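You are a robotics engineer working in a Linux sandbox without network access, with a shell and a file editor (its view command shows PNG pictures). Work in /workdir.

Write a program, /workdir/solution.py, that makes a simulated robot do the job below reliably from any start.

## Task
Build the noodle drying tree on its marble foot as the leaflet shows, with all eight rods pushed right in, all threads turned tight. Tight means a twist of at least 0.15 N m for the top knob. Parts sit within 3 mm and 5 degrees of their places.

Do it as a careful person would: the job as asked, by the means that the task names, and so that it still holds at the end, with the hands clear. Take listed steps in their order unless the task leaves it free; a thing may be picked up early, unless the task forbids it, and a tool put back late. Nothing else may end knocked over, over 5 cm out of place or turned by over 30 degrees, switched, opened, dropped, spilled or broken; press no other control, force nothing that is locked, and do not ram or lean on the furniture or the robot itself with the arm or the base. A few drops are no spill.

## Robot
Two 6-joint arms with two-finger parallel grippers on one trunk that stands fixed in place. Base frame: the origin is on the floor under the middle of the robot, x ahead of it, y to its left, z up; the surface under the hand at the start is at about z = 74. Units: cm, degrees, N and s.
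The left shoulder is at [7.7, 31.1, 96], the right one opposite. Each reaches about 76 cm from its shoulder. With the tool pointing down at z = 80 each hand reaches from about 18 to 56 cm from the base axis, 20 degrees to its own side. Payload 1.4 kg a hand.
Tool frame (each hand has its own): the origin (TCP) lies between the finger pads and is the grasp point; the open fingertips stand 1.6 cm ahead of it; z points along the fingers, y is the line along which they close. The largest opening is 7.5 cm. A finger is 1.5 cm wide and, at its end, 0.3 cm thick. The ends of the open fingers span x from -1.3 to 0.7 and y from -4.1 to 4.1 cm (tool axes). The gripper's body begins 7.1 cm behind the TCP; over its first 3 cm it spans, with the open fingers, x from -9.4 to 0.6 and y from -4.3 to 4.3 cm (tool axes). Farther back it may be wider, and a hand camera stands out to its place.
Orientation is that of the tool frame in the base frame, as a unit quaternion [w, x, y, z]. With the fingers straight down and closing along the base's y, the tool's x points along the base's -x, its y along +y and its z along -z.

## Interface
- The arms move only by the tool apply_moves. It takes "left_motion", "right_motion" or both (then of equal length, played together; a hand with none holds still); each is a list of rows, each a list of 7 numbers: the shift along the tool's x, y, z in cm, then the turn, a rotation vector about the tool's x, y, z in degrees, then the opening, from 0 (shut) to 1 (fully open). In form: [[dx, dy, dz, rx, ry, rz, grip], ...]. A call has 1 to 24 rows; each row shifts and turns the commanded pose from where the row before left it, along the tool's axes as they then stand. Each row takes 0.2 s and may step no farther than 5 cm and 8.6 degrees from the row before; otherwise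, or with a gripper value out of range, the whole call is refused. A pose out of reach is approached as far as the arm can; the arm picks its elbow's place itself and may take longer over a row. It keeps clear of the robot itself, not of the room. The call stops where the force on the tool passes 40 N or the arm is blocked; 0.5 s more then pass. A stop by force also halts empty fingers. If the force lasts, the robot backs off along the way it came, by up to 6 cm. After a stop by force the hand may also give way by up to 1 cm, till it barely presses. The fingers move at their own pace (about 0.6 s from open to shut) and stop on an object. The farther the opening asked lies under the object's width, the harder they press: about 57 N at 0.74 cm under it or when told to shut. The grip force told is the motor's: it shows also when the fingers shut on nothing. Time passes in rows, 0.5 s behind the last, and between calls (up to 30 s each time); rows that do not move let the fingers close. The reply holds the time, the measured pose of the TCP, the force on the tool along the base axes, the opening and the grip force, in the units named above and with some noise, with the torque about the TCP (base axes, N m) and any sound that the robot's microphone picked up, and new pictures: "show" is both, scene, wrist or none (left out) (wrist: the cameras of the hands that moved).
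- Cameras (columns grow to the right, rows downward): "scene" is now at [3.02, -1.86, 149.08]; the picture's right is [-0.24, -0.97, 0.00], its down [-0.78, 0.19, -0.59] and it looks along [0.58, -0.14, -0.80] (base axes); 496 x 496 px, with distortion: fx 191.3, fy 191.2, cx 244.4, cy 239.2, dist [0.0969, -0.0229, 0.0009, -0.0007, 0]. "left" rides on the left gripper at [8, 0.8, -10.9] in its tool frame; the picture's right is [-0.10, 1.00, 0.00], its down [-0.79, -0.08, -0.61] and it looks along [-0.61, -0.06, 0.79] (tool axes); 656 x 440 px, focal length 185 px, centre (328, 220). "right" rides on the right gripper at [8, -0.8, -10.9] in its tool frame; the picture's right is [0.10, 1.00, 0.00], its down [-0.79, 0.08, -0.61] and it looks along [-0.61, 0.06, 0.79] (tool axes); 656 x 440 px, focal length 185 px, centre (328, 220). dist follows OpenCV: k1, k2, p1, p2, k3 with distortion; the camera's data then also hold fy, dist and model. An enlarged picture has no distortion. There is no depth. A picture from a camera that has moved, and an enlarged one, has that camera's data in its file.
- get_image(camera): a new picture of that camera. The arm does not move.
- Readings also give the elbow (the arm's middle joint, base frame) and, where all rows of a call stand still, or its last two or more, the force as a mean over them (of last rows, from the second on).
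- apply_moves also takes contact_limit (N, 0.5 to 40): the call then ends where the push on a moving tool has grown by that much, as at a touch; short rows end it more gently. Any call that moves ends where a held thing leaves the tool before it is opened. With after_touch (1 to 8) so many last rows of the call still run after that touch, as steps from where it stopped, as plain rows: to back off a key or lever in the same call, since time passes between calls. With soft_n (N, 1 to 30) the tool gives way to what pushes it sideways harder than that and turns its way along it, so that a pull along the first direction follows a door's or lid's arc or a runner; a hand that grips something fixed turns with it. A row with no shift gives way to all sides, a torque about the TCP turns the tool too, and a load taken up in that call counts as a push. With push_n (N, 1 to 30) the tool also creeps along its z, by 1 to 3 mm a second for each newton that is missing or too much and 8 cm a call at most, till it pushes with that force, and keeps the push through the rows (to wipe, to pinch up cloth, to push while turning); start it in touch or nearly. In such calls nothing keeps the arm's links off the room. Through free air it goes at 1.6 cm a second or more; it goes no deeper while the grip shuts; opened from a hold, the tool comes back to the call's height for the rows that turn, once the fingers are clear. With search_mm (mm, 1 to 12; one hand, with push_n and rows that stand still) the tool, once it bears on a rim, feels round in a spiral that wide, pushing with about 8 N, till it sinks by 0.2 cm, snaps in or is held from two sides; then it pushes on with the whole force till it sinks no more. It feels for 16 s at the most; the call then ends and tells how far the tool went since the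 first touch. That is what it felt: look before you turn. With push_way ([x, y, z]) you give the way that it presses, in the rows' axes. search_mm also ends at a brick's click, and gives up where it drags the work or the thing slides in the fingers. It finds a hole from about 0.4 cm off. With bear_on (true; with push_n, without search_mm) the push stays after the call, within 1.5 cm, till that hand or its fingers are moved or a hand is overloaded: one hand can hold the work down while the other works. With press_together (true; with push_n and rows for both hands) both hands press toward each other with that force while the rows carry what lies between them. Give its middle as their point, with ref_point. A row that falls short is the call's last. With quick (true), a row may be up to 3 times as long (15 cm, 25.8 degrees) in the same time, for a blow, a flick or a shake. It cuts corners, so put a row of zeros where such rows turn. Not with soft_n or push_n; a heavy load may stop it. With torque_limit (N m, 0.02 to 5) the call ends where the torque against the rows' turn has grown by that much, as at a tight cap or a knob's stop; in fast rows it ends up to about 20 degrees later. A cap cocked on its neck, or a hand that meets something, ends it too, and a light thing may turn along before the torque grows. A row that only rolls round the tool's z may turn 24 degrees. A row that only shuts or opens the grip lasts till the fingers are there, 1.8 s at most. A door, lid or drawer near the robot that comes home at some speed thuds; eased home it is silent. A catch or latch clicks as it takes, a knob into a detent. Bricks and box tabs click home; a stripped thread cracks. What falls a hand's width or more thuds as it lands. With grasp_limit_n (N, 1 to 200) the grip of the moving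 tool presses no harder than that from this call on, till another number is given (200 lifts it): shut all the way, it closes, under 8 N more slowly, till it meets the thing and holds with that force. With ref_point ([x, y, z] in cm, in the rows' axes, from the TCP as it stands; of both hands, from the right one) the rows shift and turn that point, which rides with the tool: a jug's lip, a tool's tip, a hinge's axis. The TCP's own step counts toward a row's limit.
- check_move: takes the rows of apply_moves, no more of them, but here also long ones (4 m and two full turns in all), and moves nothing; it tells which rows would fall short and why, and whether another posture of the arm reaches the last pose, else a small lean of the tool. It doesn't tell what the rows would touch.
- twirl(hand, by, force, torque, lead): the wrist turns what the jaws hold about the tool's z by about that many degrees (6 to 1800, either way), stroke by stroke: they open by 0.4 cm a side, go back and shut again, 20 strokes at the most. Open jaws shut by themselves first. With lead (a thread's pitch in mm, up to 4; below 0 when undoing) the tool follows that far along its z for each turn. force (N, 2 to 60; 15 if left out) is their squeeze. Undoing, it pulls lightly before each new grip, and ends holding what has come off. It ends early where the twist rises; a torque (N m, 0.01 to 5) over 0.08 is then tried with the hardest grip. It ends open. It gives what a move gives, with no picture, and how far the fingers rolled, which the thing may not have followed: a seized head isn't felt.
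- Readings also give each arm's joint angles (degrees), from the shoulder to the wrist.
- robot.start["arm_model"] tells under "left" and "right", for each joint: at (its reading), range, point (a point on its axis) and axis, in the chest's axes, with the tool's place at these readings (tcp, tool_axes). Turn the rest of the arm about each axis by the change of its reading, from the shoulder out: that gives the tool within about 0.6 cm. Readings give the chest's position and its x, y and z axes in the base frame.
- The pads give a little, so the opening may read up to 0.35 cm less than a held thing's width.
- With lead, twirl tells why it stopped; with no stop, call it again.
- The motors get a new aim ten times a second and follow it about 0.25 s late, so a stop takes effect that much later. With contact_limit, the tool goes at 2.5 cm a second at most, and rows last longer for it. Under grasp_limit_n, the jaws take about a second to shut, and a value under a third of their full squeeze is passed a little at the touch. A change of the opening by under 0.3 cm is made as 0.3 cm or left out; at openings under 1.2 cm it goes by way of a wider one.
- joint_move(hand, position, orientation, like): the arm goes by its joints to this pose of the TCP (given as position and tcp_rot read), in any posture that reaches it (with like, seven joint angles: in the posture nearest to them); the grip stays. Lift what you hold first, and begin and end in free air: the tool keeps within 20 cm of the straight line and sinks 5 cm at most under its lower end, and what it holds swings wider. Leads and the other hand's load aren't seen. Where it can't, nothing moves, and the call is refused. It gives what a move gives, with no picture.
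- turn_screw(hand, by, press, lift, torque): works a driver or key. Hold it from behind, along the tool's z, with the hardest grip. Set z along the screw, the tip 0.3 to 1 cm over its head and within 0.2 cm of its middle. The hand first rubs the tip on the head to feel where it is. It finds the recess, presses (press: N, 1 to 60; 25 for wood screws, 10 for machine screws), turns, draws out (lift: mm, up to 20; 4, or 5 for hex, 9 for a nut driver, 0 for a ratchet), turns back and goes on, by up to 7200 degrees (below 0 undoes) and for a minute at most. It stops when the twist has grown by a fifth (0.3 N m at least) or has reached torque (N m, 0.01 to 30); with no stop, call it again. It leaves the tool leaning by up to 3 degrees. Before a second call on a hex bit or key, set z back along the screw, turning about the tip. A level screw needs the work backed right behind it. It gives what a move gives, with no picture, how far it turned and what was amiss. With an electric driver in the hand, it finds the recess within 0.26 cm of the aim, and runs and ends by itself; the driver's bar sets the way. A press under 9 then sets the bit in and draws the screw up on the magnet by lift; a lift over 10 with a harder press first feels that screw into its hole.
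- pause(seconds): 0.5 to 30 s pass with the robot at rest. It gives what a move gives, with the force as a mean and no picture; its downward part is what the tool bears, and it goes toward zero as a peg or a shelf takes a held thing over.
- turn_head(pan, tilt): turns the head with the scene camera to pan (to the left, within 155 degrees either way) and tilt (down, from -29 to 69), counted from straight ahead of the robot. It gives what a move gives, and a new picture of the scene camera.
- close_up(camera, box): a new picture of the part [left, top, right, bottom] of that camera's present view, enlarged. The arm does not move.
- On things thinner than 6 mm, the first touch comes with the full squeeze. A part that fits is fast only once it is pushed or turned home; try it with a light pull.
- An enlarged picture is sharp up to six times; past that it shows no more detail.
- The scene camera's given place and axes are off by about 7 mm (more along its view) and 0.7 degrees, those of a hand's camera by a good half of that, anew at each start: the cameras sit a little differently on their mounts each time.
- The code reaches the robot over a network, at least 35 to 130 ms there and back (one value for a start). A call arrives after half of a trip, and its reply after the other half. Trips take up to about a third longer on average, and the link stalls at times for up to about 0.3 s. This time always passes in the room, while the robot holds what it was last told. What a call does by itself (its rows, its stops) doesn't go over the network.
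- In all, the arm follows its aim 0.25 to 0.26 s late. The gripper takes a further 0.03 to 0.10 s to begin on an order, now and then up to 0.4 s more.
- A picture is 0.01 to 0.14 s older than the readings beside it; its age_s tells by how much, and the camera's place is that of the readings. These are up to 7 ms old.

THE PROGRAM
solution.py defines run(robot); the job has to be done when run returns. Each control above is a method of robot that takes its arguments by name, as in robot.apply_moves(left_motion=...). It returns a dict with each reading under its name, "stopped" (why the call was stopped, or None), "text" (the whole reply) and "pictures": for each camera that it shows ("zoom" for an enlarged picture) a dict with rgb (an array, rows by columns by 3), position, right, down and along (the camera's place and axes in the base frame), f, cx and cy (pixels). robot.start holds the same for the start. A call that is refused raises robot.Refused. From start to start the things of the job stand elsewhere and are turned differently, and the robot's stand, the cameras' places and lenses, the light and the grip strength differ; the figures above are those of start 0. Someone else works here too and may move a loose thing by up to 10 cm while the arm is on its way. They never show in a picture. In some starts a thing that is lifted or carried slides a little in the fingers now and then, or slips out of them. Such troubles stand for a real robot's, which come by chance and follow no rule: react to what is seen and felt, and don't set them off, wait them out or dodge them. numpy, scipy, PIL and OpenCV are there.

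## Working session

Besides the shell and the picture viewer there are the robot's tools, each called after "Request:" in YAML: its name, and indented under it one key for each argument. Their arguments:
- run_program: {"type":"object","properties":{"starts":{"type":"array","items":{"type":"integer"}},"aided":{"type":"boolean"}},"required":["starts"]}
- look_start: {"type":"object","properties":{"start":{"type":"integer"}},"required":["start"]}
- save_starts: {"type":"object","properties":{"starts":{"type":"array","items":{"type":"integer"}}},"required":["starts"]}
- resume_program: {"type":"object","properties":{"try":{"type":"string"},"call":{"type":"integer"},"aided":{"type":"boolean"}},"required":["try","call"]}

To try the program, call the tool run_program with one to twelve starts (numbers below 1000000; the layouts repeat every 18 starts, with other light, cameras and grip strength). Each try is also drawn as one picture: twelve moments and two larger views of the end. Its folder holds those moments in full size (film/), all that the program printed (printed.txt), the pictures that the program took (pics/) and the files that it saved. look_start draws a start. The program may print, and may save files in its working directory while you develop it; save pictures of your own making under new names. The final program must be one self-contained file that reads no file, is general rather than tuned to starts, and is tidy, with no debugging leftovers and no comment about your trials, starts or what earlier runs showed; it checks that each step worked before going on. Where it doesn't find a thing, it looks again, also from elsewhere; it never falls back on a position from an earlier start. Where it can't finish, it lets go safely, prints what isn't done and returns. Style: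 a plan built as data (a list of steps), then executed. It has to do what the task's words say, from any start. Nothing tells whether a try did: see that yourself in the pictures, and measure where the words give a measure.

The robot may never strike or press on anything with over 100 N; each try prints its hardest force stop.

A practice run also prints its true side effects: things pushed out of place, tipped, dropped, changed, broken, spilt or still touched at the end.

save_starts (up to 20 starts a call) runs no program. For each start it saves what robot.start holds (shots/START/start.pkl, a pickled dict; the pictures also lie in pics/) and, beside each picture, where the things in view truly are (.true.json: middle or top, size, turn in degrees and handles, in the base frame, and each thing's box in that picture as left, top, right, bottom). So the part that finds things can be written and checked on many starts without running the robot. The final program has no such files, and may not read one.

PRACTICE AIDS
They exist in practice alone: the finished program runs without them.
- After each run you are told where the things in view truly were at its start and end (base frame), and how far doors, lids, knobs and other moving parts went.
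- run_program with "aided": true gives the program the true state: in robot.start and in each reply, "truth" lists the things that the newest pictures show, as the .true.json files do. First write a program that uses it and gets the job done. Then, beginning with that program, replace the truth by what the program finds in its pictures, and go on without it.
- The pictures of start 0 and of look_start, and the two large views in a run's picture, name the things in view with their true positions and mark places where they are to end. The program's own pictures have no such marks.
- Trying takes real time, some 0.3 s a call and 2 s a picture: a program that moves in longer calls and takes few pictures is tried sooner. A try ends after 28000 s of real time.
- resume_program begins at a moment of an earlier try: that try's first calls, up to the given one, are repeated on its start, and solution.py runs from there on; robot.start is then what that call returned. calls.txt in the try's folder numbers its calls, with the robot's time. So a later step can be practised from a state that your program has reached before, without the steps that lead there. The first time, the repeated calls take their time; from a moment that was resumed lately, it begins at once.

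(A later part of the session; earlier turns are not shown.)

View /tmp/a.png

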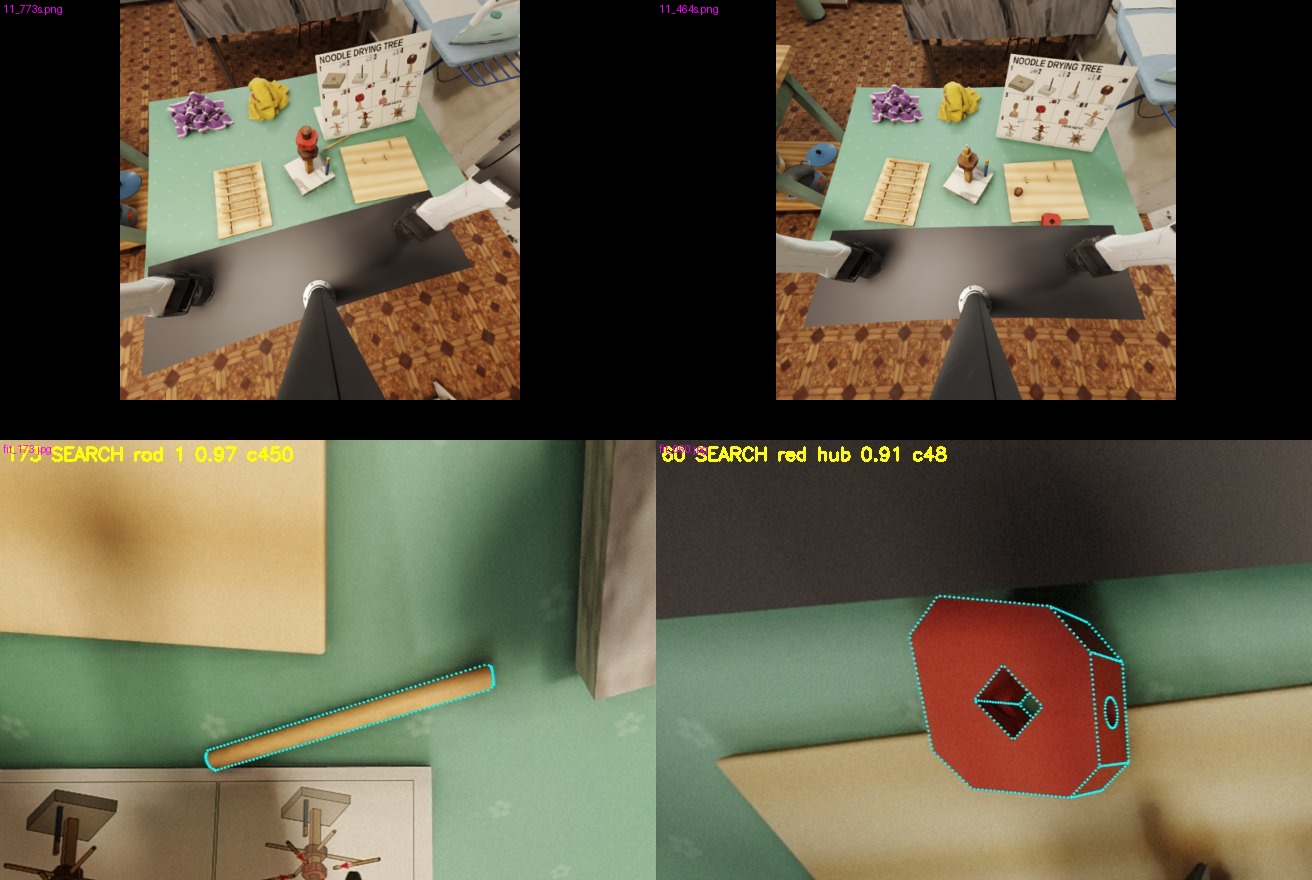

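```bash
cd /workdir; ps aux | grep -v grep | grep python | head; tail -30 /tmp/m1.txt; wc -l src/*.py; ls dev
```

```text
    96 src/a_geom.py
   186 src/b_shape.py
   122 src/c_parts.py
   231 src/c_view.py
   162 src/c_wfind.py
    76 src/d_kin.py
   163 src/e_belief.py
   179 src/f_plan.py
   184 src/g_arm.py
   175 src/h_cell.py
    51 src/i_watch.py
   149 src/i_xfind.py
   188 src/j_hold.py
   142 src/k_skills.py
   256 src/l_fit.py
   135 src/m_screw.py
   140 src/n_steps.py
  2635 total
base0.py
batch.py
chk.py
cl.py
cmp.py
e1.py
e10.py
e11.py
e12.py
e2.py
e3.py
e4.py
e5.py
e6.py
e7.py
e8.py
e9.py
e_b.py
e_common.py
e_dbg.py
e_x.py
ekf.py
head.py
judge.py
kin0.py
lg.sh
load.py
mc.py
mem.py
mk.sh
mock.py
mock2.py
mock3.py
mont.py
one.py
pushes.py
replay.py
resc.py
rp.py
rp2.py
rr.py
searches.pkl
src_v1
src_v10
src_v2
src_v3
src_v4
src_v5
src_v6
src_v7
src_v8
src_v9
src_v9pre
sub.py
sur.py
sur2.py
sv.py
t1.py
t10.py
t11.py
t12.py
t13.py
t14.py
t15.py
t16.py
t17.py
t18.py
t19.py
t2.py
t20.py
t21.py
t22.py
t23.py
t24.py
t25.py
t26.py
t27.py
t28.py
t29.py
t3.py
t30.py
t31.py
t32.py
t33.py
t34.py
t35.py
t36.py
t37.py
t38.py
t39.py
t4.py
t40.py
t41.py
t42.py
t43.py
t44.py
t45.py
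t46.py
t47.py
t48.py
t49.py
t5.py
t50.py
t51.py
t52.py
t6.py
t7.py
t8.py
t9.py
txt.py
which.txt
why.py
```

```bash
cd /workdir; cat src/c_view.py src/c_wfind.py
```

```text
# ---------------------------------------------------------------- pictures and edge fitting

DIRECTIONS, SURE = 12, 255
# Hue and its leeway in degrees, least and most saturation.
COLOURS = {'red': (0, 13, 0.45, 1), 'brown': (19, 13, 0.3, 1), 'wood': (42, 20, 0.1, 1),
           'blue': (212, 22, 0.3, 1), 'green': (128, 45, 0.08, 1), 'pale': (0, 180, 0, 0.33)}
TABLE_COLOUR = np.array([0.81, 1.0, 0.83])


def direction_of(normals):
    return np.round(np.arctan2(normals[:, 1], normals[:, 0]) / np.pi * DIRECTIONS).astype(int) % DIRECTIONS


class View:
    """A picture, the pose of its camera and the things that may stand in its way."""

    def __init__(self, picture, camera, name=None, gains=1.0):
        self.rgb, self.gains = np.ascontiguousarray(picture['rgb']), gains
        self.f, self.centre = picture['f'], np.array([picture['cx'], picture['cy']]) - 0.5
        self.camera, self.name, self.screens, self.crossed = camera, name, [], set()
        self.size = np.array(self.rgb.shape[1::-1])
        self.bend, self.slopes, self.maps, self.tints = np.eye(4), {}, {}, {}
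        self.blanked = np.zeros(self.rgb.shape[:2], bool)

    def project(self, points):
        local = apply(inv(self.camera), points)
        return local[..., :2] / np.maximum(local[..., 2:], 0.5) * self.f + self.centre

    def ray(self, pixel):
        local = np.concatenate([(pixel - self.centre) / self.f, np.ones_like(pixel[..., :1])], -1)
        return unit(local @ self.camera[:3, :3].T)

    def at_level(self, pixel, z):
        ray, eye = self.ray(np.asarray(pixel, float)), self.camera[:3, 3]
        return eye + ray * (z - eye[2]) / ray[..., 2:]

    def inside(self, pixels, margin=3):
        return np.all((pixels > margin) & (pixels < self.size - 1 - margin), axis=-1)

    def slope(self, blur):
        """The picture's gradients along columns and rows, in lightness and two colour axes."""
        if blur not in self.slopes:
            smooth = cv2.GaussianBlur(self.rgb.astype(np.float32), (0, 0), blur)
            mix = np.array([[0.33, 0.34, 0.33], [0.9, -0.9, 0], [0.4, 0.4, -0.8]], np.float32)
            tones = np.log(smooth + 35) @ mix.T * (100 * blur)
            self.slopes[blur] = [cv2.Sobel(tones, -1, *order, scale=1 / 8)
                                 for order in ((1, 0), (0, 1))]
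        return self.slopes[blur]

    def strength(self, pixels, normals, blur, along=(0,)):
        """How clearly an edge with the given normal runs through each pixel (rows of pixels)."""
        nx, ny = normals[..., 0, None], normals[..., 1, None]
        tangents = normals[..., ::-1] * (-1, 1)
        gx = gy = 0
        for step in along:
            at = (pixels + tangents * step).astype(np.float32)
            columns, rows = (cv2.remap(s, at, None, cv2.INTER_LINEAR) for s in self.slope(blur))
            gx, gy = gx + columns / len(along), gy + rows / len(along)
        across = np.linalg.norm(gx * nx + gy * ny, axis=-1)
        return np.maximum(across - np.linalg.norm(gy * nx - gx * ny, axis=-1), 0)

    def evidence(self, reach):
        """For each direction of normals: how surely, up to SURE, a sharp edge runs within reach of each pixel."""
        if reach in self.maps:
            return self.maps[reach]
        if reach:
            disc = cv2.getStructuringElement(cv2.MORPH_ELLIPSE, (2 * reach + 1,) * 2)
            maps = np.array([cv2.blur(cv2.dilate(m, disc), (reach | 1,) * 2) for m in self.evidence(0)])
        else:
            (gx, gy), maps = self.slope(1.0), []
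            for k in range(DIRECTIONS):
                nx, ny = map(float, level(180 * k / DIRECTIONS)[:2])
                ys, xs = np.mgrid[-4:5, -4:5]
                line = np.maximum(1 - np.abs(xs * nx + ys * ny), 0) * (np.hypot(xs, ys) < 4.5)
                across, along = (np.sqrt(cv2.transform(cv2.filter2D(g, -1, line / line.sum()) ** 2, np.ones((1, 3))))
                                 for g in (cv2.addWeighted(gx, nx, gy, ny, 0), cv2.addWeighted(gy, nx, gx, -ny, 0)))
                ridges = cv2.morphologyEx(np.maximum(across - along, 0), cv2.MORPH_TOPHAT, np.ones((7, 7)))
                maps.append(ridges ** 2)
            grain = max(1.3 ** 2, 12 * float(np.percentile([m[::5, ::5] for m in maps], 80)))
            maps = np.array([np.uint8(SURE * m / (m + grain) + 0.5) for m in maps])
        self.maps[reach] = maps
        return maps

    def blank(self, mask, directions=None):
        """Leave a part of the picture, or its edges of some directions, out of further searches."""
        self.maps = {0: self.evidence(0)}
        for k in range(DIRECTIONS) if directions is None else directions:
            self.maps[0][k % DIRECTIONS][mask] = round(0.3 * SURE)
        self.blanked |= mask & (directions is None)

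    def tint(self, colour):
        """Where the picture has a colour."""
        if colour not in self.tints:
            balanced = np.minimum(cv2.blur(self.rgb, (3, 3)) * np.float32(self.gains / 255), 1)
            tones = cv2.cvtColor(balanced, cv2.COLOR_RGB2HSV)
            (hue, saturation, _), (middle, width, least, most) = cv2.split(tones), COLOURS[colour]
            mask = (np.abs(wrap(hue - middle)) <= width) & (saturation >= least) & (saturation <= most)
            self.tints[colour] = mask & ~(self.tint('green') & (saturation > 0.15)) if colour == 'pale' else mask
        return self.tints[colour]

    def hidden(self, points):
        hidden = np.zeros(len(points), bool)
        for screen, place, grow in self.screens:
            hidden |= screen.hides(place, points, self.camera[:3, 3], grow)
        return hidden

    def visible(self, shape, T):
        """The edge points of a shape at T that show in this picture, with their tangents."""
        points, tangents = shape.showing(T, self.camera[:3, 3])
        keep = self.inside(self.project(apply(T, points)))
        keep[keep] = ~self.hidden(apply(T, points[keep]))
        return points[keep], tangents[keep]

    def trace(self, T, points, tangents):
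        """Pixels of edge points and the edges' normals there."""
        pixels = self.project(apply(T, points))
        run = unit(self.project(apply(T, points + 0.01 * tangents)) - pixels)
        return pixels, run[:, ::-1] * (1, -1)

    def rates(self, T, points, normals):
        """Pixels that edge points move along their normals for each unit of a nudge of T."""
        world = apply(T, points)
        local = apply(inv(self.camera), world)
        push = np.column_stack([normals, -(normals * local[:, :2]).sum(1) / local[:, 2]])
        push = (push * self.f / local[:, 2:]) @ self.camera[:3, :3].T
        return np.hstack([push, np.radians(np.cross(world - T[:3, 3], push))])


def nearest_edges(view, pixels, normals, reach):
    """Distance along each normal to the likeliest edge, and a weight for it."""
    span = int(np.ceil(2.5 * reach)) + 1
    steps = np.arange(-span, span + 1.0)
    lines = pixels[:, None] + normals[:, None] * steps[:, None]
    blur = 1.0 if reach < 5 else 1.8
    power = view.strength(lines, normals[:, None], blur, (-2, 0, 2))
    left, mid, right = power[:, :-2], power[:, 1:-1], power[:, 2:]
    peak = (mid > left) & (mid >= right)
    place = steps[1:-1] + 0.5 * (left - right) / np.minimum(left - 2 * mid + right, -1e-6) * peak
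    weight = peak * mid ** 2 / (mid ** 2 + 2.0 ** 2)
    liking = weight * mid ** 0.3 * np.exp(-0.5 * (place / reach) ** 2)
    rows, best = np.arange(len(pixels)), liking.argmax(axis=1)
    return place[rows, best], weight[rows, best]


@dataclass
class Fit:
    pose: np.ndarray
    information: np.ndarray
    support: float
    count: int


def refine(views, shape, T, prior, belief, reaches=(8, 5, 3, 2, 1.2, 1.0)):
    """Fit a shape's pose to the edges in the views, starting at T and drawn toward prior."""
    information, support, count = np.zeros((6, 6)), 0.0, 0
    for reach in reaches:
        rates, gaps, weights = [], [], []
        for view in views:
            points, tangents = view.visible(shape, T)
            if len(points):
                pixels, normals = view.trace(T, points, tangents)
                gap, weight = nearest_edges(view, pixels, normals, reach)
                rates.append(view.rates(T, points, normals))
                gaps.append(gap)
                weights.append(weight)
        if not rates:
            return Fit(T, np.zeros((6, 6)), 0.0, 0)
        rates, gaps, weights = np.vstack(rates), np.concatenate(gaps), np.concatenate(weights)
        step, drift, count = np.zeros(6), offset(T, prior), len(gaps)
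        for _ in range(4):
            trust = weights / (1 + ((gaps - rates @ step) / (0.7 * reach)) ** 2) ** 2
            scaled = rates * (trust * min(0.25, 25 / count) / (0.5 * reach) ** 2)[:, None]
            information = scaled.T @ rates
            step = np.linalg.solve(information + belief, scaled.T @ gaps - belief @ drift)
        T = nudged(T, step)
        support = float(np.mean(weights * np.exp(-0.5 * ((gaps - rates @ step) / 1.2) ** 2)))
    return Fit(T, information, support, count)


def spread(count, most):
    return np.linspace(0, count - 1, min(count, most)).astype(int)


def promising(view, shape, prior, cov, tries):
    """A few poses near a prior at which the picture bears the shape's edges out best."""
    points, tangents = view.visible(shape, prior)
    some = spread(len(points), 120)
    normals = view.trace(prior, points[some], tangents[some])[1]
    rates, arms = view.rates(prior, points[some], normals), points[some] @ prior[:3, :3].T
    metric, belief, rng = rates.T @ rates / len(some), np.linalg.inv(cov), np.random.default_rng(0)
    width = np.sqrt(np.trace(metric @ cov))
    if width < 1.5:
        return [prior]

    def scores(nudges, reach):
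        turns = Rotation.from_rotvec(nudges[:, 3:], degrees=True).as_matrix()
        pixels = view.project(arms @ turns.transpose(0, 2, 1) + (prior[:3, 3] + nudges[:, None, :3]))
        columns, rows = np.clip(np.round(pixels).astype(int), 0, view.size - 1).transpose(2, 0, 1)
        found = view.evidence(reach)[direction_of(normals), rows, columns].mean(axis=1) / SURE
        return found - 0.003 * ((nudges @ belief) * nudges).sum(axis=1)

    def best_apart(nudges, reach, count):
        nudges, kept = nudges[np.argsort(-scores(nudges, reach))[:1000]], []
        while len(nudges) and len(kept) < count:
            kept.append(nudges[0])
            nudges = nudges[(((nudges - nudges[0]) @ metric) * (nudges - nudges[0])).sum(axis=1) > reach ** 2]
        return np.array(kept)

    reaches = [reach for reach in (10, 5, 3, 2) if reach < max(width / 1.5, 2.5)]
    nudges = rng.multivariate_normal(np.zeros(6), 1.7 * cov, 4000)
    for wider, reach in zip(reaches, reaches[1:] + [1]):
        kept = best_apart(nudges, wider, 6 * wider)
        near = rng.multivariate_normal(np.zeros(6), np.linalg.inv(2 * belief + 4 * metric / wider ** 2), 100)
        nudges = (kept[:, None] + np.vstack([near, np.zeros(6)])).reshape(-1, 6)
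    return [nudged(prior, d) for d in best_apart(nudges, 1, tries)]


def locate(view, shape, prior, cov, tries=3):
    """The best fit of a shape within about three standard deviations of a prior pose."""
    if len(view.visible(shape, prior)[0]) < 8:
        return Fit(prior, np.zeros((6, 6)), 0.0, 0)
    belief = np.linalg.inv(cov)
    fits = [refine([view], shape, T, prior, belief, (3, 2, 1.2, 1.0)) for T in promising(view, shape, prior, cov, tries)]
    return max(fits, key=lambda f: f.support - 0.003 * offset(f.pose, prior) @ belief @ offset(f.pose, prior))


def unbiased(fit, prior, cov):
    """The fit with the prior's pull taken out, for a filter that holds that prior itself."""
    pull = np.linalg.solve(cov, offset(fit.pose, prior))
    step = np.linalg.solve(fit.information + 0.05 * np.linalg.inv(cov), pull)
    return Fit(nudged(fit.pose, step), fit.information, fit.support, fit.count)
# ---------------------------------------------------------------- finding things in a picture

SCALE = 12.0    # pixels to the cm in a view from above
# For each kind: its colour, and how it may lie as (tilt, spins about its own axis, span of headings).
SLIGHT_SPINS = tuple(range(0, 90, 6))
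HUB_LIES = [(0, (0,), 90), (16, SLIGHT_SPINS, 360), (90, (0, 45), 180)]
LOOKS = {'post board': ('wood', [(0, (0,), 180)]), 'rod board': ('wood', [(0, (0,), 180)]),
         'leaflet': ('pale', [(0, (0,), 120)]), 'foot': ('pale', [(0, (0,), 360)]),
         'stick': ('blue', [(90, (0,), 360)]), 'post': ('wood', [(90, (0,), 360)]),
         'dark hub': ('brown', HUB_LIES), 'red hub': ('red', HUB_LIES),
         'spacer': ('wood', [(0, (0,), 90), (25, SLIGHT_SPINS[::2], 360), (90, (0,), 180), (70, (0,), 360)]),
         'knob': ('brown', [(0, (0,), 1), (25, (0,), 360), (78, (0,), 360), (100, (0,), 360), (180, (0,), 1)]),
         'rod': ('wood', [(90, (0,), 180)])}
STANDING = ('foot', 'post board', 'rod board', 'leaflet')


def view_from_above(views, low, high):
    """Pictures from one viewpoint, joined into one that looks straight down on a part of the table."""
    eye = views[0].camera[:3, 3]
    size = np.round((np.asarray(high) - low) * SCALE).astype(int)[::-1]
    picture = {'rgb': np.zeros((size[1], size[0], 3), np.uint8), 'f': SCALE * (eye[2] - TABLE),
               'cx': (high[1] - eye[1]) * SCALE, 'cy': (high[0] - eye[0]) * SCALE}
    plan = View(picture, frame(eye, -Z, -Y), views[0].name, views[0].gains)
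    plan.bend, plan.blanked[:] = inv(views[0].camera) @ plan.camera, True
    for view in views:
        lenses = [np.array([[v.f, 0, v.centre[0]], [0, v.f, v.centre[1]], [0, 0, 1]]) for v in (view, plan)]
        warp = lenses[1] @ plan.bend[:3, :3].T @ np.linalg.inv(lenses[0])
        seen = cv2.warpPerspective(np.ones(view.rgb.shape[:2], np.uint8), warp, size, flags=cv2.INTER_NEAREST)
        seen = cv2.erode(seen, np.ones((9, 9))) > 0
        smooth = cv2.GaussianBlur(view.rgb, (0, 0), max(0.1, 0.4 * (view.f / plan.f - 1)))
        plan.rgb[seen], plan.blanked[seen] = cv2.warpPerspective(smooth, warp, size, flags=cv2.INTER_CUBIC)[seen], False
    return plan


def filled(view, polygons, grow=0):
    """A mask of the convex hulls of some groups of pixels."""
    mask = np.zeros(view.rgb.shape[:2], np.uint8)
    for pixels in polygons:
        cv2.fillConvexPoly(mask, cv2.convexHull(np.clip(np.round(pixels), -1e4, 1e4).astype(np.int32)), 1)
    return cv2.dilate(mask, np.ones((2 * grow + 1,) * 2)) > 0


def table_top(view):
    """The mask of the green table with all that lies on it."""
    green = cv2.morphologyEx(view.tint('green').astype(np.uint8), cv2.MORPH_OPEN, np.ones((25, 25)))
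    return filled(view, [np.argwhere(green[::4, ::4])[:, ::-1] * 4] if green.any() else [])


def footprint(view, name, T, grow):
    return filled(view, [view.project(apply(T, solid.points)) for solid in shape_of(name).solids], grow)


def cross_out(view, name, T):
    """Blank what a known thing accounts for; where parts may lie on it, only its rims."""
    if not shape_of(name).slabs:
        view.blank(footprint(view, name, T, 2))
    for top, halves in shape_of(name).slabs:
        rim = apply(T @ top, at_height(square(2) * halves, 0))
        rim = view.project(np.stack([rim, at_height(rim[:, :2], TABLE)], axis=1))
        for sides in ((0, 1), (2, 3)), ((1, 2), (3, 0)):
            strips = [np.vstack([rim[a], rim[b]]) for a, b in sides]
            k = direction_of(strips[0][2:3] - strips[0][:1])[0] + DIRECTIONS // 2
            view.blank(filled(view, strips, 3), (k - 1, k, k + 1))


def candidates(view, kind, lie, colour, allowed, count):
    """Rough poses at which a thing, lying in one way, best matches edges and colour from above."""
    shape, (tilt, spins, span) = SHAPES[kind], lie
    corners = shape.corners() - shape.middle
    radius = min(np.linalg.norm(corners, axis=1).max(), 20)
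    reach = 3 if radius < 6 else 4 if radius < 9 else 6
    step, stride = np.degrees(1.4 * reach / SCALE / radius), 2 * reach // 3
    if len(spins) > 2:
        turns = [rot(level(way) * tilt) @ rot(Z * spin) for way in range(0, span, 45) for spin in spins]
    else:
        ways = np.arange(-span / 2, span / 2, step)
        turns = [rot(Z * way) @ rot(Y * tilt) @ rot(Z * spin) for way in ways for spin in spins]
    edges, tints = view.evidence(reach).reshape(-1), colour.astype(np.float32)
    patch = int(SCALE * (radius if 'board' in kind else min(radius, 6)))
    near = cv2.blur(tints, (patch, patch)) > (0.08 if kind in ('stick', 'rod') else 0.3)
    spots = np.argwhere((allowed & near)[::stride, ::stride])[:, ::-1] * stride
    tiles = np.unique(spots // (0.25 * view.f), axis=0, return_inverse=True)[1].ravel()
    flat, found = np.array([1, view.size[0]]), []
    for here, R in itertools.product([spots[tiles == tile] for tile in np.unique(tiles)], turns):
        height, centre = TABLE + 0.7 * (kind not in STANDING) - (corners @ R[2]).min(), here.mean(axis=0)
        T = pose(view.at_level(centre, height), R) @ pose(-shape.middle)
        fill = np.round(view.project(apply(T, shape.filling)) - centre).astype(int) @ flat
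        share = tints.take((here @ flat)[:, None] + fill, mode='clip').mean(axis=1)
        here, share = here[share > 0.45], share[share > 0.45]
        points, tangents = shape.showing(T, view.camera[:3, 3]) if len(here) else ([], [])
        if len(points):
            some = spread(len(points), 70)
            pixels, normals = view.trace(T, points[some], tangents[some])
            rim = np.round(pixels - centre).astype(int) @ flat + direction_of(normals) * tints.size
            scores = edges.take((here @ flat)[:, None] + rim, mode='clip').mean(axis=1) * share ** 0.5
            place = view.at_level(here[scores.argmax()], height)
            found.append((scores.max(), pose(place, R) @ pose(-shape.middle)))
    found = [T for _, T in sorted(found, key=lambda f: -f[0])]
    elsewhere = [T for T in found[count:] if norm(apply(T, shape.middle) - apply(found[0], shape.middle)) > radius]
    return found[:count] + elsewhere[:count // 2]


def lowered(view, kind, T, room):
    """A pose moved along the line of sight till the thing rests on what is under it."""
    sight = unit(apply(T, SHAPES[kind].middle) - view.camera[:3, 3])
    shifts = np.arange(-4.5, 4, 0.05)[:, None] * sight / -sight[2]
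    points = apply(T, part_points(kind))
    sunk = room.height(points[spread(len(points), 150)] + shifts[:, None]) < -0.3
    return pose(shifts[max(0, sunk.argmax() - 6)]) @ T


def lying_doubt(kind, T, across, height, tilt, yaw):
    """The doubt about a thing on the table, given for its middle."""
    carry = lever(-T[:3, :3] @ SHAPES[kind].middle)
    return carry @ doubt((across, across, height), (tilt, tilt, yaw)) @ carry.T


def lies_flat(T):
    return np.abs(T[2, :3]).max() > np.cos(np.radians(5))


def tilt_doubt(kind, T):
    return 0.4 if kind in STANDING else 1.5 if lies_flat(T) else 6.0


def mark_for(view, shape, T, colour):
    """How well edges and colour bear a pose out, from 0 to 1, and how much of the thing shows."""
    points, tangents = view.visible(shape, T)
    inner = apply(T, shape.filling)
    inner = view.project(inner[~view.hidden(inner)])
    columns, rows = np.round(inner[view.inside(inner)]).astype(int).T
    if len(points) < 12 or len(rows) < 0.4 * len(shape.filling):
        return 0.0, 0
    pixels, normals = view.trace(T, points, tangents)
    edges = view.evidence(0)[(direction_of(normals), *np.round(pixels).astype(int).T[::-1])] / SURE
    length = np.hypot(*(view.project(apply(T, points + shape.spacing * tangents)) - pixels).T)
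    return float(np.average(edges, weights=length) * colour[rows, columns].mean() ** 0.5), length.sum()


def sighting(view, kind, T):
    """Fit a thing near a rough pose; gives a rank among its like, the mark and the pose."""
    belief = np.linalg.inv(lying_doubt(kind, T, 0.4, 0.6, tilt_doubt(kind, T), 4))
    fineness = view.f / norm(T[:3, 3] - view.camera[:3, 3]) / SCALE * (2 if kind in STANDING else 1)
    reaches = [reach for reach in (12, 7, 4, 2.5) if reach < 5.5 * fineness] + [1.5, 1]
    T = refine([view], SHAPES[kind], T, T, belief, reaches).pose
    mark, length = mark_for(view, SHAPES[kind], T, view.tint(LOOKS[kind][0]) & ~view.blanked)
    return (mark - 0.35) * length ** 0.5 * (1 if lies_flat(T) else 0.85), mark, T


def search(view, kind, allowed, room, sharp=None, guesses=()):
    """The likeliest pose of a kind of thing in a view from above, and its mark.

    The poses are judged in the sharp view, if there is one, along with any guesses.
    """
    tint, lies = LOOKS[kind]
    colour, found = view.tint(tint) & ~view.blanked, [(-np.inf, 0.0, None)]
    for T in guesses:
        found.append(sighting(sharp, kind, locate(sharp, SHAPES[kind], T, lying_doubt(kind, T, 0.5, 0.2, 1, 3)).pose))
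    for lie in lies:
        for T in candidates(view, kind, lie, colour, allowed, 8 if len(lies) == 1 else 4):
            found.append(sighting(sharp or view, kind, T if kind in STANDING else lowered(view, kind, T, room)))
    return max(found, key=lambda f: f[0])[1:]
```

```bash
cd /workdir; cat src/i_xfind.py src/c_parts.py
```

```text
# ---------------------------------------------------------------- finding things on the table

PARTS = ('stick', 'red hub', 'dark hub', 'knob', 'post', 'spacer')
RODS = tuple(f'rod {k + 1}' for k in range(len(RACK)))
REACHED = np.array([(14, -76), (80, 58)])
FARTHEST = 66    # no part is looked for farther ahead than this
BLIND_SPOT = np.array([20, -30, TABLE])    # the plate hides the table's near edge from the head
LEAST_MARK = {'rod': 0.45, 'post board': 0.45, 'post': 0.5}


def scene_from_above(cell):
    """All of the table that the arms reach, from the scene camera's enlarged pictures."""
    for arm in cell.arms.values():
        rest(arm)
    points = grid(np.arange(14, 72, 2.0), np.arange(-76, 60, 2.0), [TABLE + 1])
    pixels, size = cell.pixels('scene camera', points)
    pixels, side = pixels[within(pixels, 0, size, 0)], size[0] // SHARP_ZOOM + 1
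    tiles = np.unique((pixels - pixels.min(axis=0)) // (side - 9), axis=0)
    lows = np.clip(pixels.min(axis=0) + tiles * (side - 9) - 4, 0, size - side).astype(int)
    return view_from_above([cell.zoom('scene camera', low, low + side) for low in lows], *REACHED)


def take_in(cell, view, name, T):
    """Enter a thing that shows at T in a picture."""
    kind, standing = kind_of(name), name in STANDING
    if standing:
        height = TABLE - shape_of(name).corners()[:, 2].min()
        level_pose = frame((*T[:2, 3], height), Z, T[:3, 0])
        cell.enter(name, level_pose, doubt((5, 5, 0.05), (0.1, 0.1, 20)))
    else:
        drop = cell.room().drop(apply(T, part_points(kind)))
        drop, height = (drop, 0.08 if lies_flat(T) else 0.15) if abs(drop) < 0.8 else (0, 0.6)
        cell.enter(name, shift(z=-drop) @ T, lying_doubt(kind, T, 5, height, tilt_doubt(kind, T), 20))
    if not cell.measure(view, name, (T, lying_doubt(kind, T, 0.1, 0.4, tilt_doubt(kind, T) / 2, 1)), 0.2):
        cell.enter(name, T, lying_doubt(kind, T, 0.7, 0.5, tilt_doubt(kind, T), 4))


def spot(cell, plan, name, sharp=None):
    """Search a view from above for a thing, and enter it if it is there."""
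    kind, guesses = kind_of(name), [cell.belief[name]] if sharp and cell.knows(name) else []
    cell.forget(name)
    for view in filter(None, (plan, sharp)):
        cell.prepare(view, name)
    for other in set(cell.things) - plan.crossed:
        cross_out(plan, other, cell.belief[other])
        plan.crossed.add(other)
    places = plan.at_level(np.indices(plan.size)[:, ::8, ::8].T, TABLE)
    allowed = (cell.table.distance(places) < -2.5) & ((places[..., 0] < FARTHEST) | (kind == 'leaflet'))
    mark, T = search(plan, kind, cv2.resize(np.uint8(allowed), plan.size) > 0, cell.room(), sharp, guesses)
    cell.note_search(plan, sharp, name, mark, T)
    if mark < LEAST_MARK.get(kind, 0.55):
        return False
    take_in(cell, sharp or plan, name, T @ turn(Z, 180) if kind == 'post board' and T[0, 1] < 0 else T)
    cell.unsure.add(name)
    return True


def note_clutter(cell, plan, top):
    """Big things on the table that are no part of the job, and bear none, are kept clear of as well."""
    patches, parts = top & ~plan.tint('green'), np.zeros_like(top)
    for name in cell.things:
        if name in STANDING:
            patches &= ~footprint(plan, name, cell.belief[name], 2 * int(SCALE))
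        else:
            parts |= footprint(plan, name, cell.belief[name], 0)
    patches = cv2.morphologyEx(np.uint8(patches), cv2.MORPH_OPEN, np.ones((int(9 * SCALE),) * 2))
    labels = cv2.connectedComponents(patches)[1]
    patches[np.isin(labels, np.unique(labels[parts]))] = 0
    stride = int(2 * SCALE)
    patches = cv2.dilate(patches, np.ones((int(5 * SCALE),) * 2))[::stride, ::stride]
    places = plan.at_level(np.argwhere(patches)[:, ::-1] * stride, TABLE)
    cell.furniture = np.vstack([TRUNK, places + 2 * Z, places + 5 * Z])


def survey(cell):
    """Find the table, the foot, the boards, the leaflet and the parts with the scene camera."""
    plan = scene_from_above(cell)
    top = table_top(plan)
    if top.mean() < 0.2:
        raise Trouble('the table was not found')
    rim = plan.at_level(cv2.convexHull(np.argwhere(top[::4, ::4])[:, ::-1].astype(np.int32))[:, 0] * 4, TABLE)
    behind_plate = PLATE.hides(np.eye(4), rim * (1, 0, 1) - X / 2, plan.camera[:3, 3], 0.2)
    rim = np.vstack([rim, rim[behind_plate] - 6 * X])
    cell.table = Convex(np.vstack([rim - 50 * Z, rim + 50 * Z]))
    for name in STANDING:
        spot(cell, plan, name)
    for name, slot in zip(RODS, RACK if cell.knows('rod board') else ()):
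        cell.prepare(plan, name)
        _, mark, T = sighting(plan, 'rod', cell.belief['rod board'] @ slot)
        if mark > 0.33:
            take_in(cell, plan, name, frame(T[:3, 3], T[:3, 2], Z))
    for name in PARTS:
        spot(cell, plan, name)
    note_clutter(cell, plan, top)


def scan(cell, name, middle, radius):
    """Search the table around a place with a hand's camera."""
    points = middle + grid((-radius, radius), (-radius, radius), [0])
    for arm in sorted(cell.arms.values(), key=lambda a: norm(arm_base(a.hand) - middle)):
        if not arm.held:
            rest(cell.other(arm))
            if watch(cell, arm, np.vstack([points, [middle] * 4]), along(-Z), skip=[name], stay=0):
                view = cell.snap(arm.camera, points)
                cell.measure_others(view, name)
                plan = view_from_above([view], middle[:2] - radius - 4, middle[:2] + radius + 4)
                return spot(cell, plan, name, sharp=view)
    return False


def inspect(cell, name):
    """Look closely at how a thing lies; tell whether it is there."""
    shape = shape_of(name)
    radius = np.linalg.norm(shape.corners() - shape.middle, axis=1).max()
    if scan(cell, name, apply(cell.belief[name], shape.middle), 0.8 * radius + 3):
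        cell.unsure.discard(name)
        return True
    cell.forget(name)
    return False


def find(cell, name):
    """Make sure of where a thing is; if need be, look for it all over the table with the hands."""
    last = apply(cell.belief[name], shape_of(name).middle) if name in cell.belief.values else BLIND_SPOT
    if cell.knows(name) and (name not in cell.unsure or inspect(cell, name)):
        return
    if spot(cell, scene_from_above(cell), name) and inspect(cell, name):
        return
    if scan(cell, name, np.r_[last[:2], TABLE + 1], 13) and inspect(cell, name):
        return
    places = grid((20, 37, 54), np.arange(-56, 57, 16), [TABLE + 1])
    for place in sorted(places, key=lambda p: norm(p - last) + 15 * (p[0] > 20)):
        if cell.table.distance(place) < 0 and scan(cell, name, place, 11) and inspect(cell, name):
            return
    raise Missing(f'the {name} was not found')


def calibrate(cell, arm):
    """Learn the errors of an arm and its camera by looking at the foot from three sides."""
    rest(cell.other(arm))
    cell.calibrate_hand(arm)
    bearing, seen = heading(cell.belief['foot'][:3, 3] - arm_base(arm.hand)), []
    for swing, dip in ((0, 75), (45, 45), (-45, 45)):
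        corners = apply(cell.belief['foot'], shape_of('foot').corners())
        watch(cell, arm, corners, along(rot(Z * (bearing + swing)) @ rot(Y * dip) @ X), skip=['foot'], stay=0)
        seen += cell.look(arm.camera, 'foot')
    if len(seen) < 2:
        raise Lost('foot', 'the foot is not where it was')
    cell.unsure.discard('foot')
# ---------------------------------------------------------------- the parts and the hand

TABLE = 74.0
FOOT_HEIGHT, POST_HOLE_DEPTH, STICK_HOLE_DEPTH = 3.2, 2.4, 2.2
STICK_HOLE = (5.0, -5.0)
SHOULDER, POST_TOP, POST_LENGTH = 15.2, 23.7, 24.9
HUB_HEIGHT, SPACER_HEIGHT, KNOB_HEIGHT = 2.6, 3.4, 3.4
ROD_LENGTH, HUB_RADIUS = 14.0, 3.0
RACK = [frame((-ROD_LENGTH / 2, 3.4 * (k - 3.5), 1.3), X, Z) for k in range(8)]
RESTS = {'rod': ('rod board', RACK),
         'stick': ('post board', [frame((-1.6 - 7 * way, 4.5, 1.3), way * X, Z) for way in (1, -1)])}


def foot_shape():
    """Origin in the middle of the top face."""
    shape = Shape(0.3).prism(square(15), -FOOT_HEIGHT, 0)
    shape.walls(square(15), square(2.48), -FOOT_HEIGHT, 0).slab(0, 0, (7.5, 7.5), 0)
    shape.slab(0, 0, (1.24, 1.24), 0).slab(*STICK_HOLE, (0.55, 0.55), 0)
    shape.spacing = 0.12
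    shape.prism(square(2.48), -POST_HOLE_DEPTH, 0, (False, True), hollow=True)
    return shape.prism(square(1.09, STICK_HOLE), -STICK_HOLE_DEPTH, 0, (False, True), hollow=True)


def stick_shape():
    """Origin at the blue end."""
    shape = Shape(0.12).tower([(0.69, 0), (1, 0.3), (1, 14)]).prism(square(1), 11, 11, (True, False))
    shape.core = Shape().solid(square(0.8), 0, 11).solids
    return shape


def post_shape():
    """Origin at the thick end."""
    profile = [(2, 0), (2.4, 0.3), (2.4, SHOULDER), (1.6, SHOULDER), (1.6, POST_TOP - 0.3), (1.2, POST_TOP)]
    return Shape(0.15).tower(profile).lathe([(0.36, POST_TOP), (0.36, POST_LENGTH)], rims=(1,))


def hub_shape(hole_turn):
    """Origin in the middle of the underside; the rods' holes face along x and y."""
    outline = np.array([apply(turn(Z, 90 * k), (3, y, 0))[:2] for k in range(4) for y in (-1.8, 1.8)])
    hole = square(1.66, degrees=hole_turn)
    shape = Shape(0.15).prism(outline, 0, HUB_HEIGHT).prism(hole, 0, HUB_HEIGHT, hollow=True)
    for k in range(4):
        mouth = frame(level(90 * k) * 3 + Z * HUB_HEIGHT / 2, level(90 * k))
        shape.ring(mouth, 0.52, [(0, 1), (0, -1)])
    return shape.walls(outline, hole, 0, HUB_HEIGHT)


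def spacer_shape():
    shape = Shape(0.1).prism(square(2.57), 0, SPACER_HEIGHT)
    shape.prism(square(1.67), 0, SPACER_HEIGHT, hollow=True)
    return shape.walls(square(2.57), square(1.67), 0, SPACER_HEIGHT)


def knob_shape():
    profile = [(1.39, 0), (1.39, 1.3), (1.69, 2.0), (1.59, 2.8), (0.89, KNOB_HEIGHT)]
    return Shape(0.08).lathe(profile, rims=(0, 4))


def rod_shape():
    profile = [(0.37, 0), (0.5, 0.15), (0.5, ROD_LENGTH - 0.15), (0.37, ROD_LENGTH)]
    return Shape(0.2).lathe(profile, rims=(0, 3))


def board_shape(length, width, bars):
    """Origin in the middle of the top face; bars run along y, given as (x, y, length, height)."""
    outline = square(1) * (length, width)
    shape = Shape(0.5).prism(outline, -1, 0).solid(outline, -1, 0).slab(0, 0, (length / 2, width / 2), 0)
    shape.core = shape.solids[:1]
    for x, y, span, height in bars:
        shape.solid(square(1) * (0.85, span) + (x, y), 0, height).slab(x, y, (0.42, span / 2), min(height, 0.8))
    return shape


def leaflet_shape(width=42.0, back=0.42):
    """Origin in the middle of the lower edge; it leans back along x. Only its lowest strip is drawn."""
    def sheet(height):
        return np.array([(0, -1, 0), (back, -1, 1), (back, 1, 1), (0, 1, 0)]) * (height, width / 2, height)

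    shape, front, strip = Shape(0.4, bare=True), np.array([-1, 0, back]), sheet(5)
    for k in (0, 2, 3):
        shape.edge(strip[k], strip[(k + 1) % 4], front, -front)
    shape.core, shape.solids = ([Convex(np.vstack([sheet(h), sheet(h) + 0.3 * X]))] for h in (5, 27))
    return shape


SHAPES = {'post board': board_shape(29, 26, [(-6.1, 4.5, 3, 0.8), (2.9, 4.5, 3, 0.8), (6.7, 10, 4, 0.4)]),
          'rod board': board_shape(19, 28, [(x, 0, 26.4, 1.25) for x in (-5, 5)]),
          'leaflet': leaflet_shape(), 'foot': foot_shape(), 'stick': stick_shape(), 'post': post_shape(),
          'dark hub': hub_shape(0), 'spacer': spacer_shape(), 'red hub': hub_shape(45),
          'knob': knob_shape(), 'rod': rod_shape()}


def kind_of(name):
    return name.rstrip(' 0123456789')


def shape_of(name):
    return SHAPES[kind_of(name)]


PLATE = Shape().solid(square(1) * (24.7, 87) + (3.65, 0), 79, 85.3)
OPEN = 7.5
FINGER_SECTIONS = [(1.6, -0.6, 0, 0.3), (0.9, -1.0, 0, 0.4), (-1.1, -2.8, 0.05, 0.75),
                   (-4.0, -5.6, 0.2, 1.95), (-6.5, -9.4, 0.3, 2.9)]
FINGER_EDGES = [((0.58, 0.33, 1.2), (0.59, 0.70, -0.9)), ((0.63, 1.03, -1.9), (0.64, 2.16, -4.6)),
                ((-0.95, -0.04, 0.9), (-4.15, 0.16, -2.6)), ((0.58, 0.04, 1.6), (0.58, 0.18, 1.6))]


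@functools.cache
def gripper_shape(gap):
    """The gripper in the tool frame: the fingers' outlines and all that blocks a view."""
    shape = Shape(0.12, bare=True)
    for side in (-1, 1):
        for a, b in np.add(FINGER_EDGES, (0, gap / 2, 0)) * (1, side, 1):
            shape.edge(a, b, X - Z, Z - X)
        for pair in zip(FINGER_SECTIONS, FINGER_SECTIONS[1:]):
            shape.solids.append(Convex([(x, side * (gap / 2 + y), z) for z, back, *ys in pair
                                        for x in (back, 0.65) for y in ys]))
    half = max(4.3, gap / 2 + 2.9)
    shape.solids.append(block((-9.4, 0.65), (-half, half), (-9.8, -6.3)))
    shape.solids.append(block((-7.4, -1.4), (-3, 3), (-22, -9.8)))
    return shape
```

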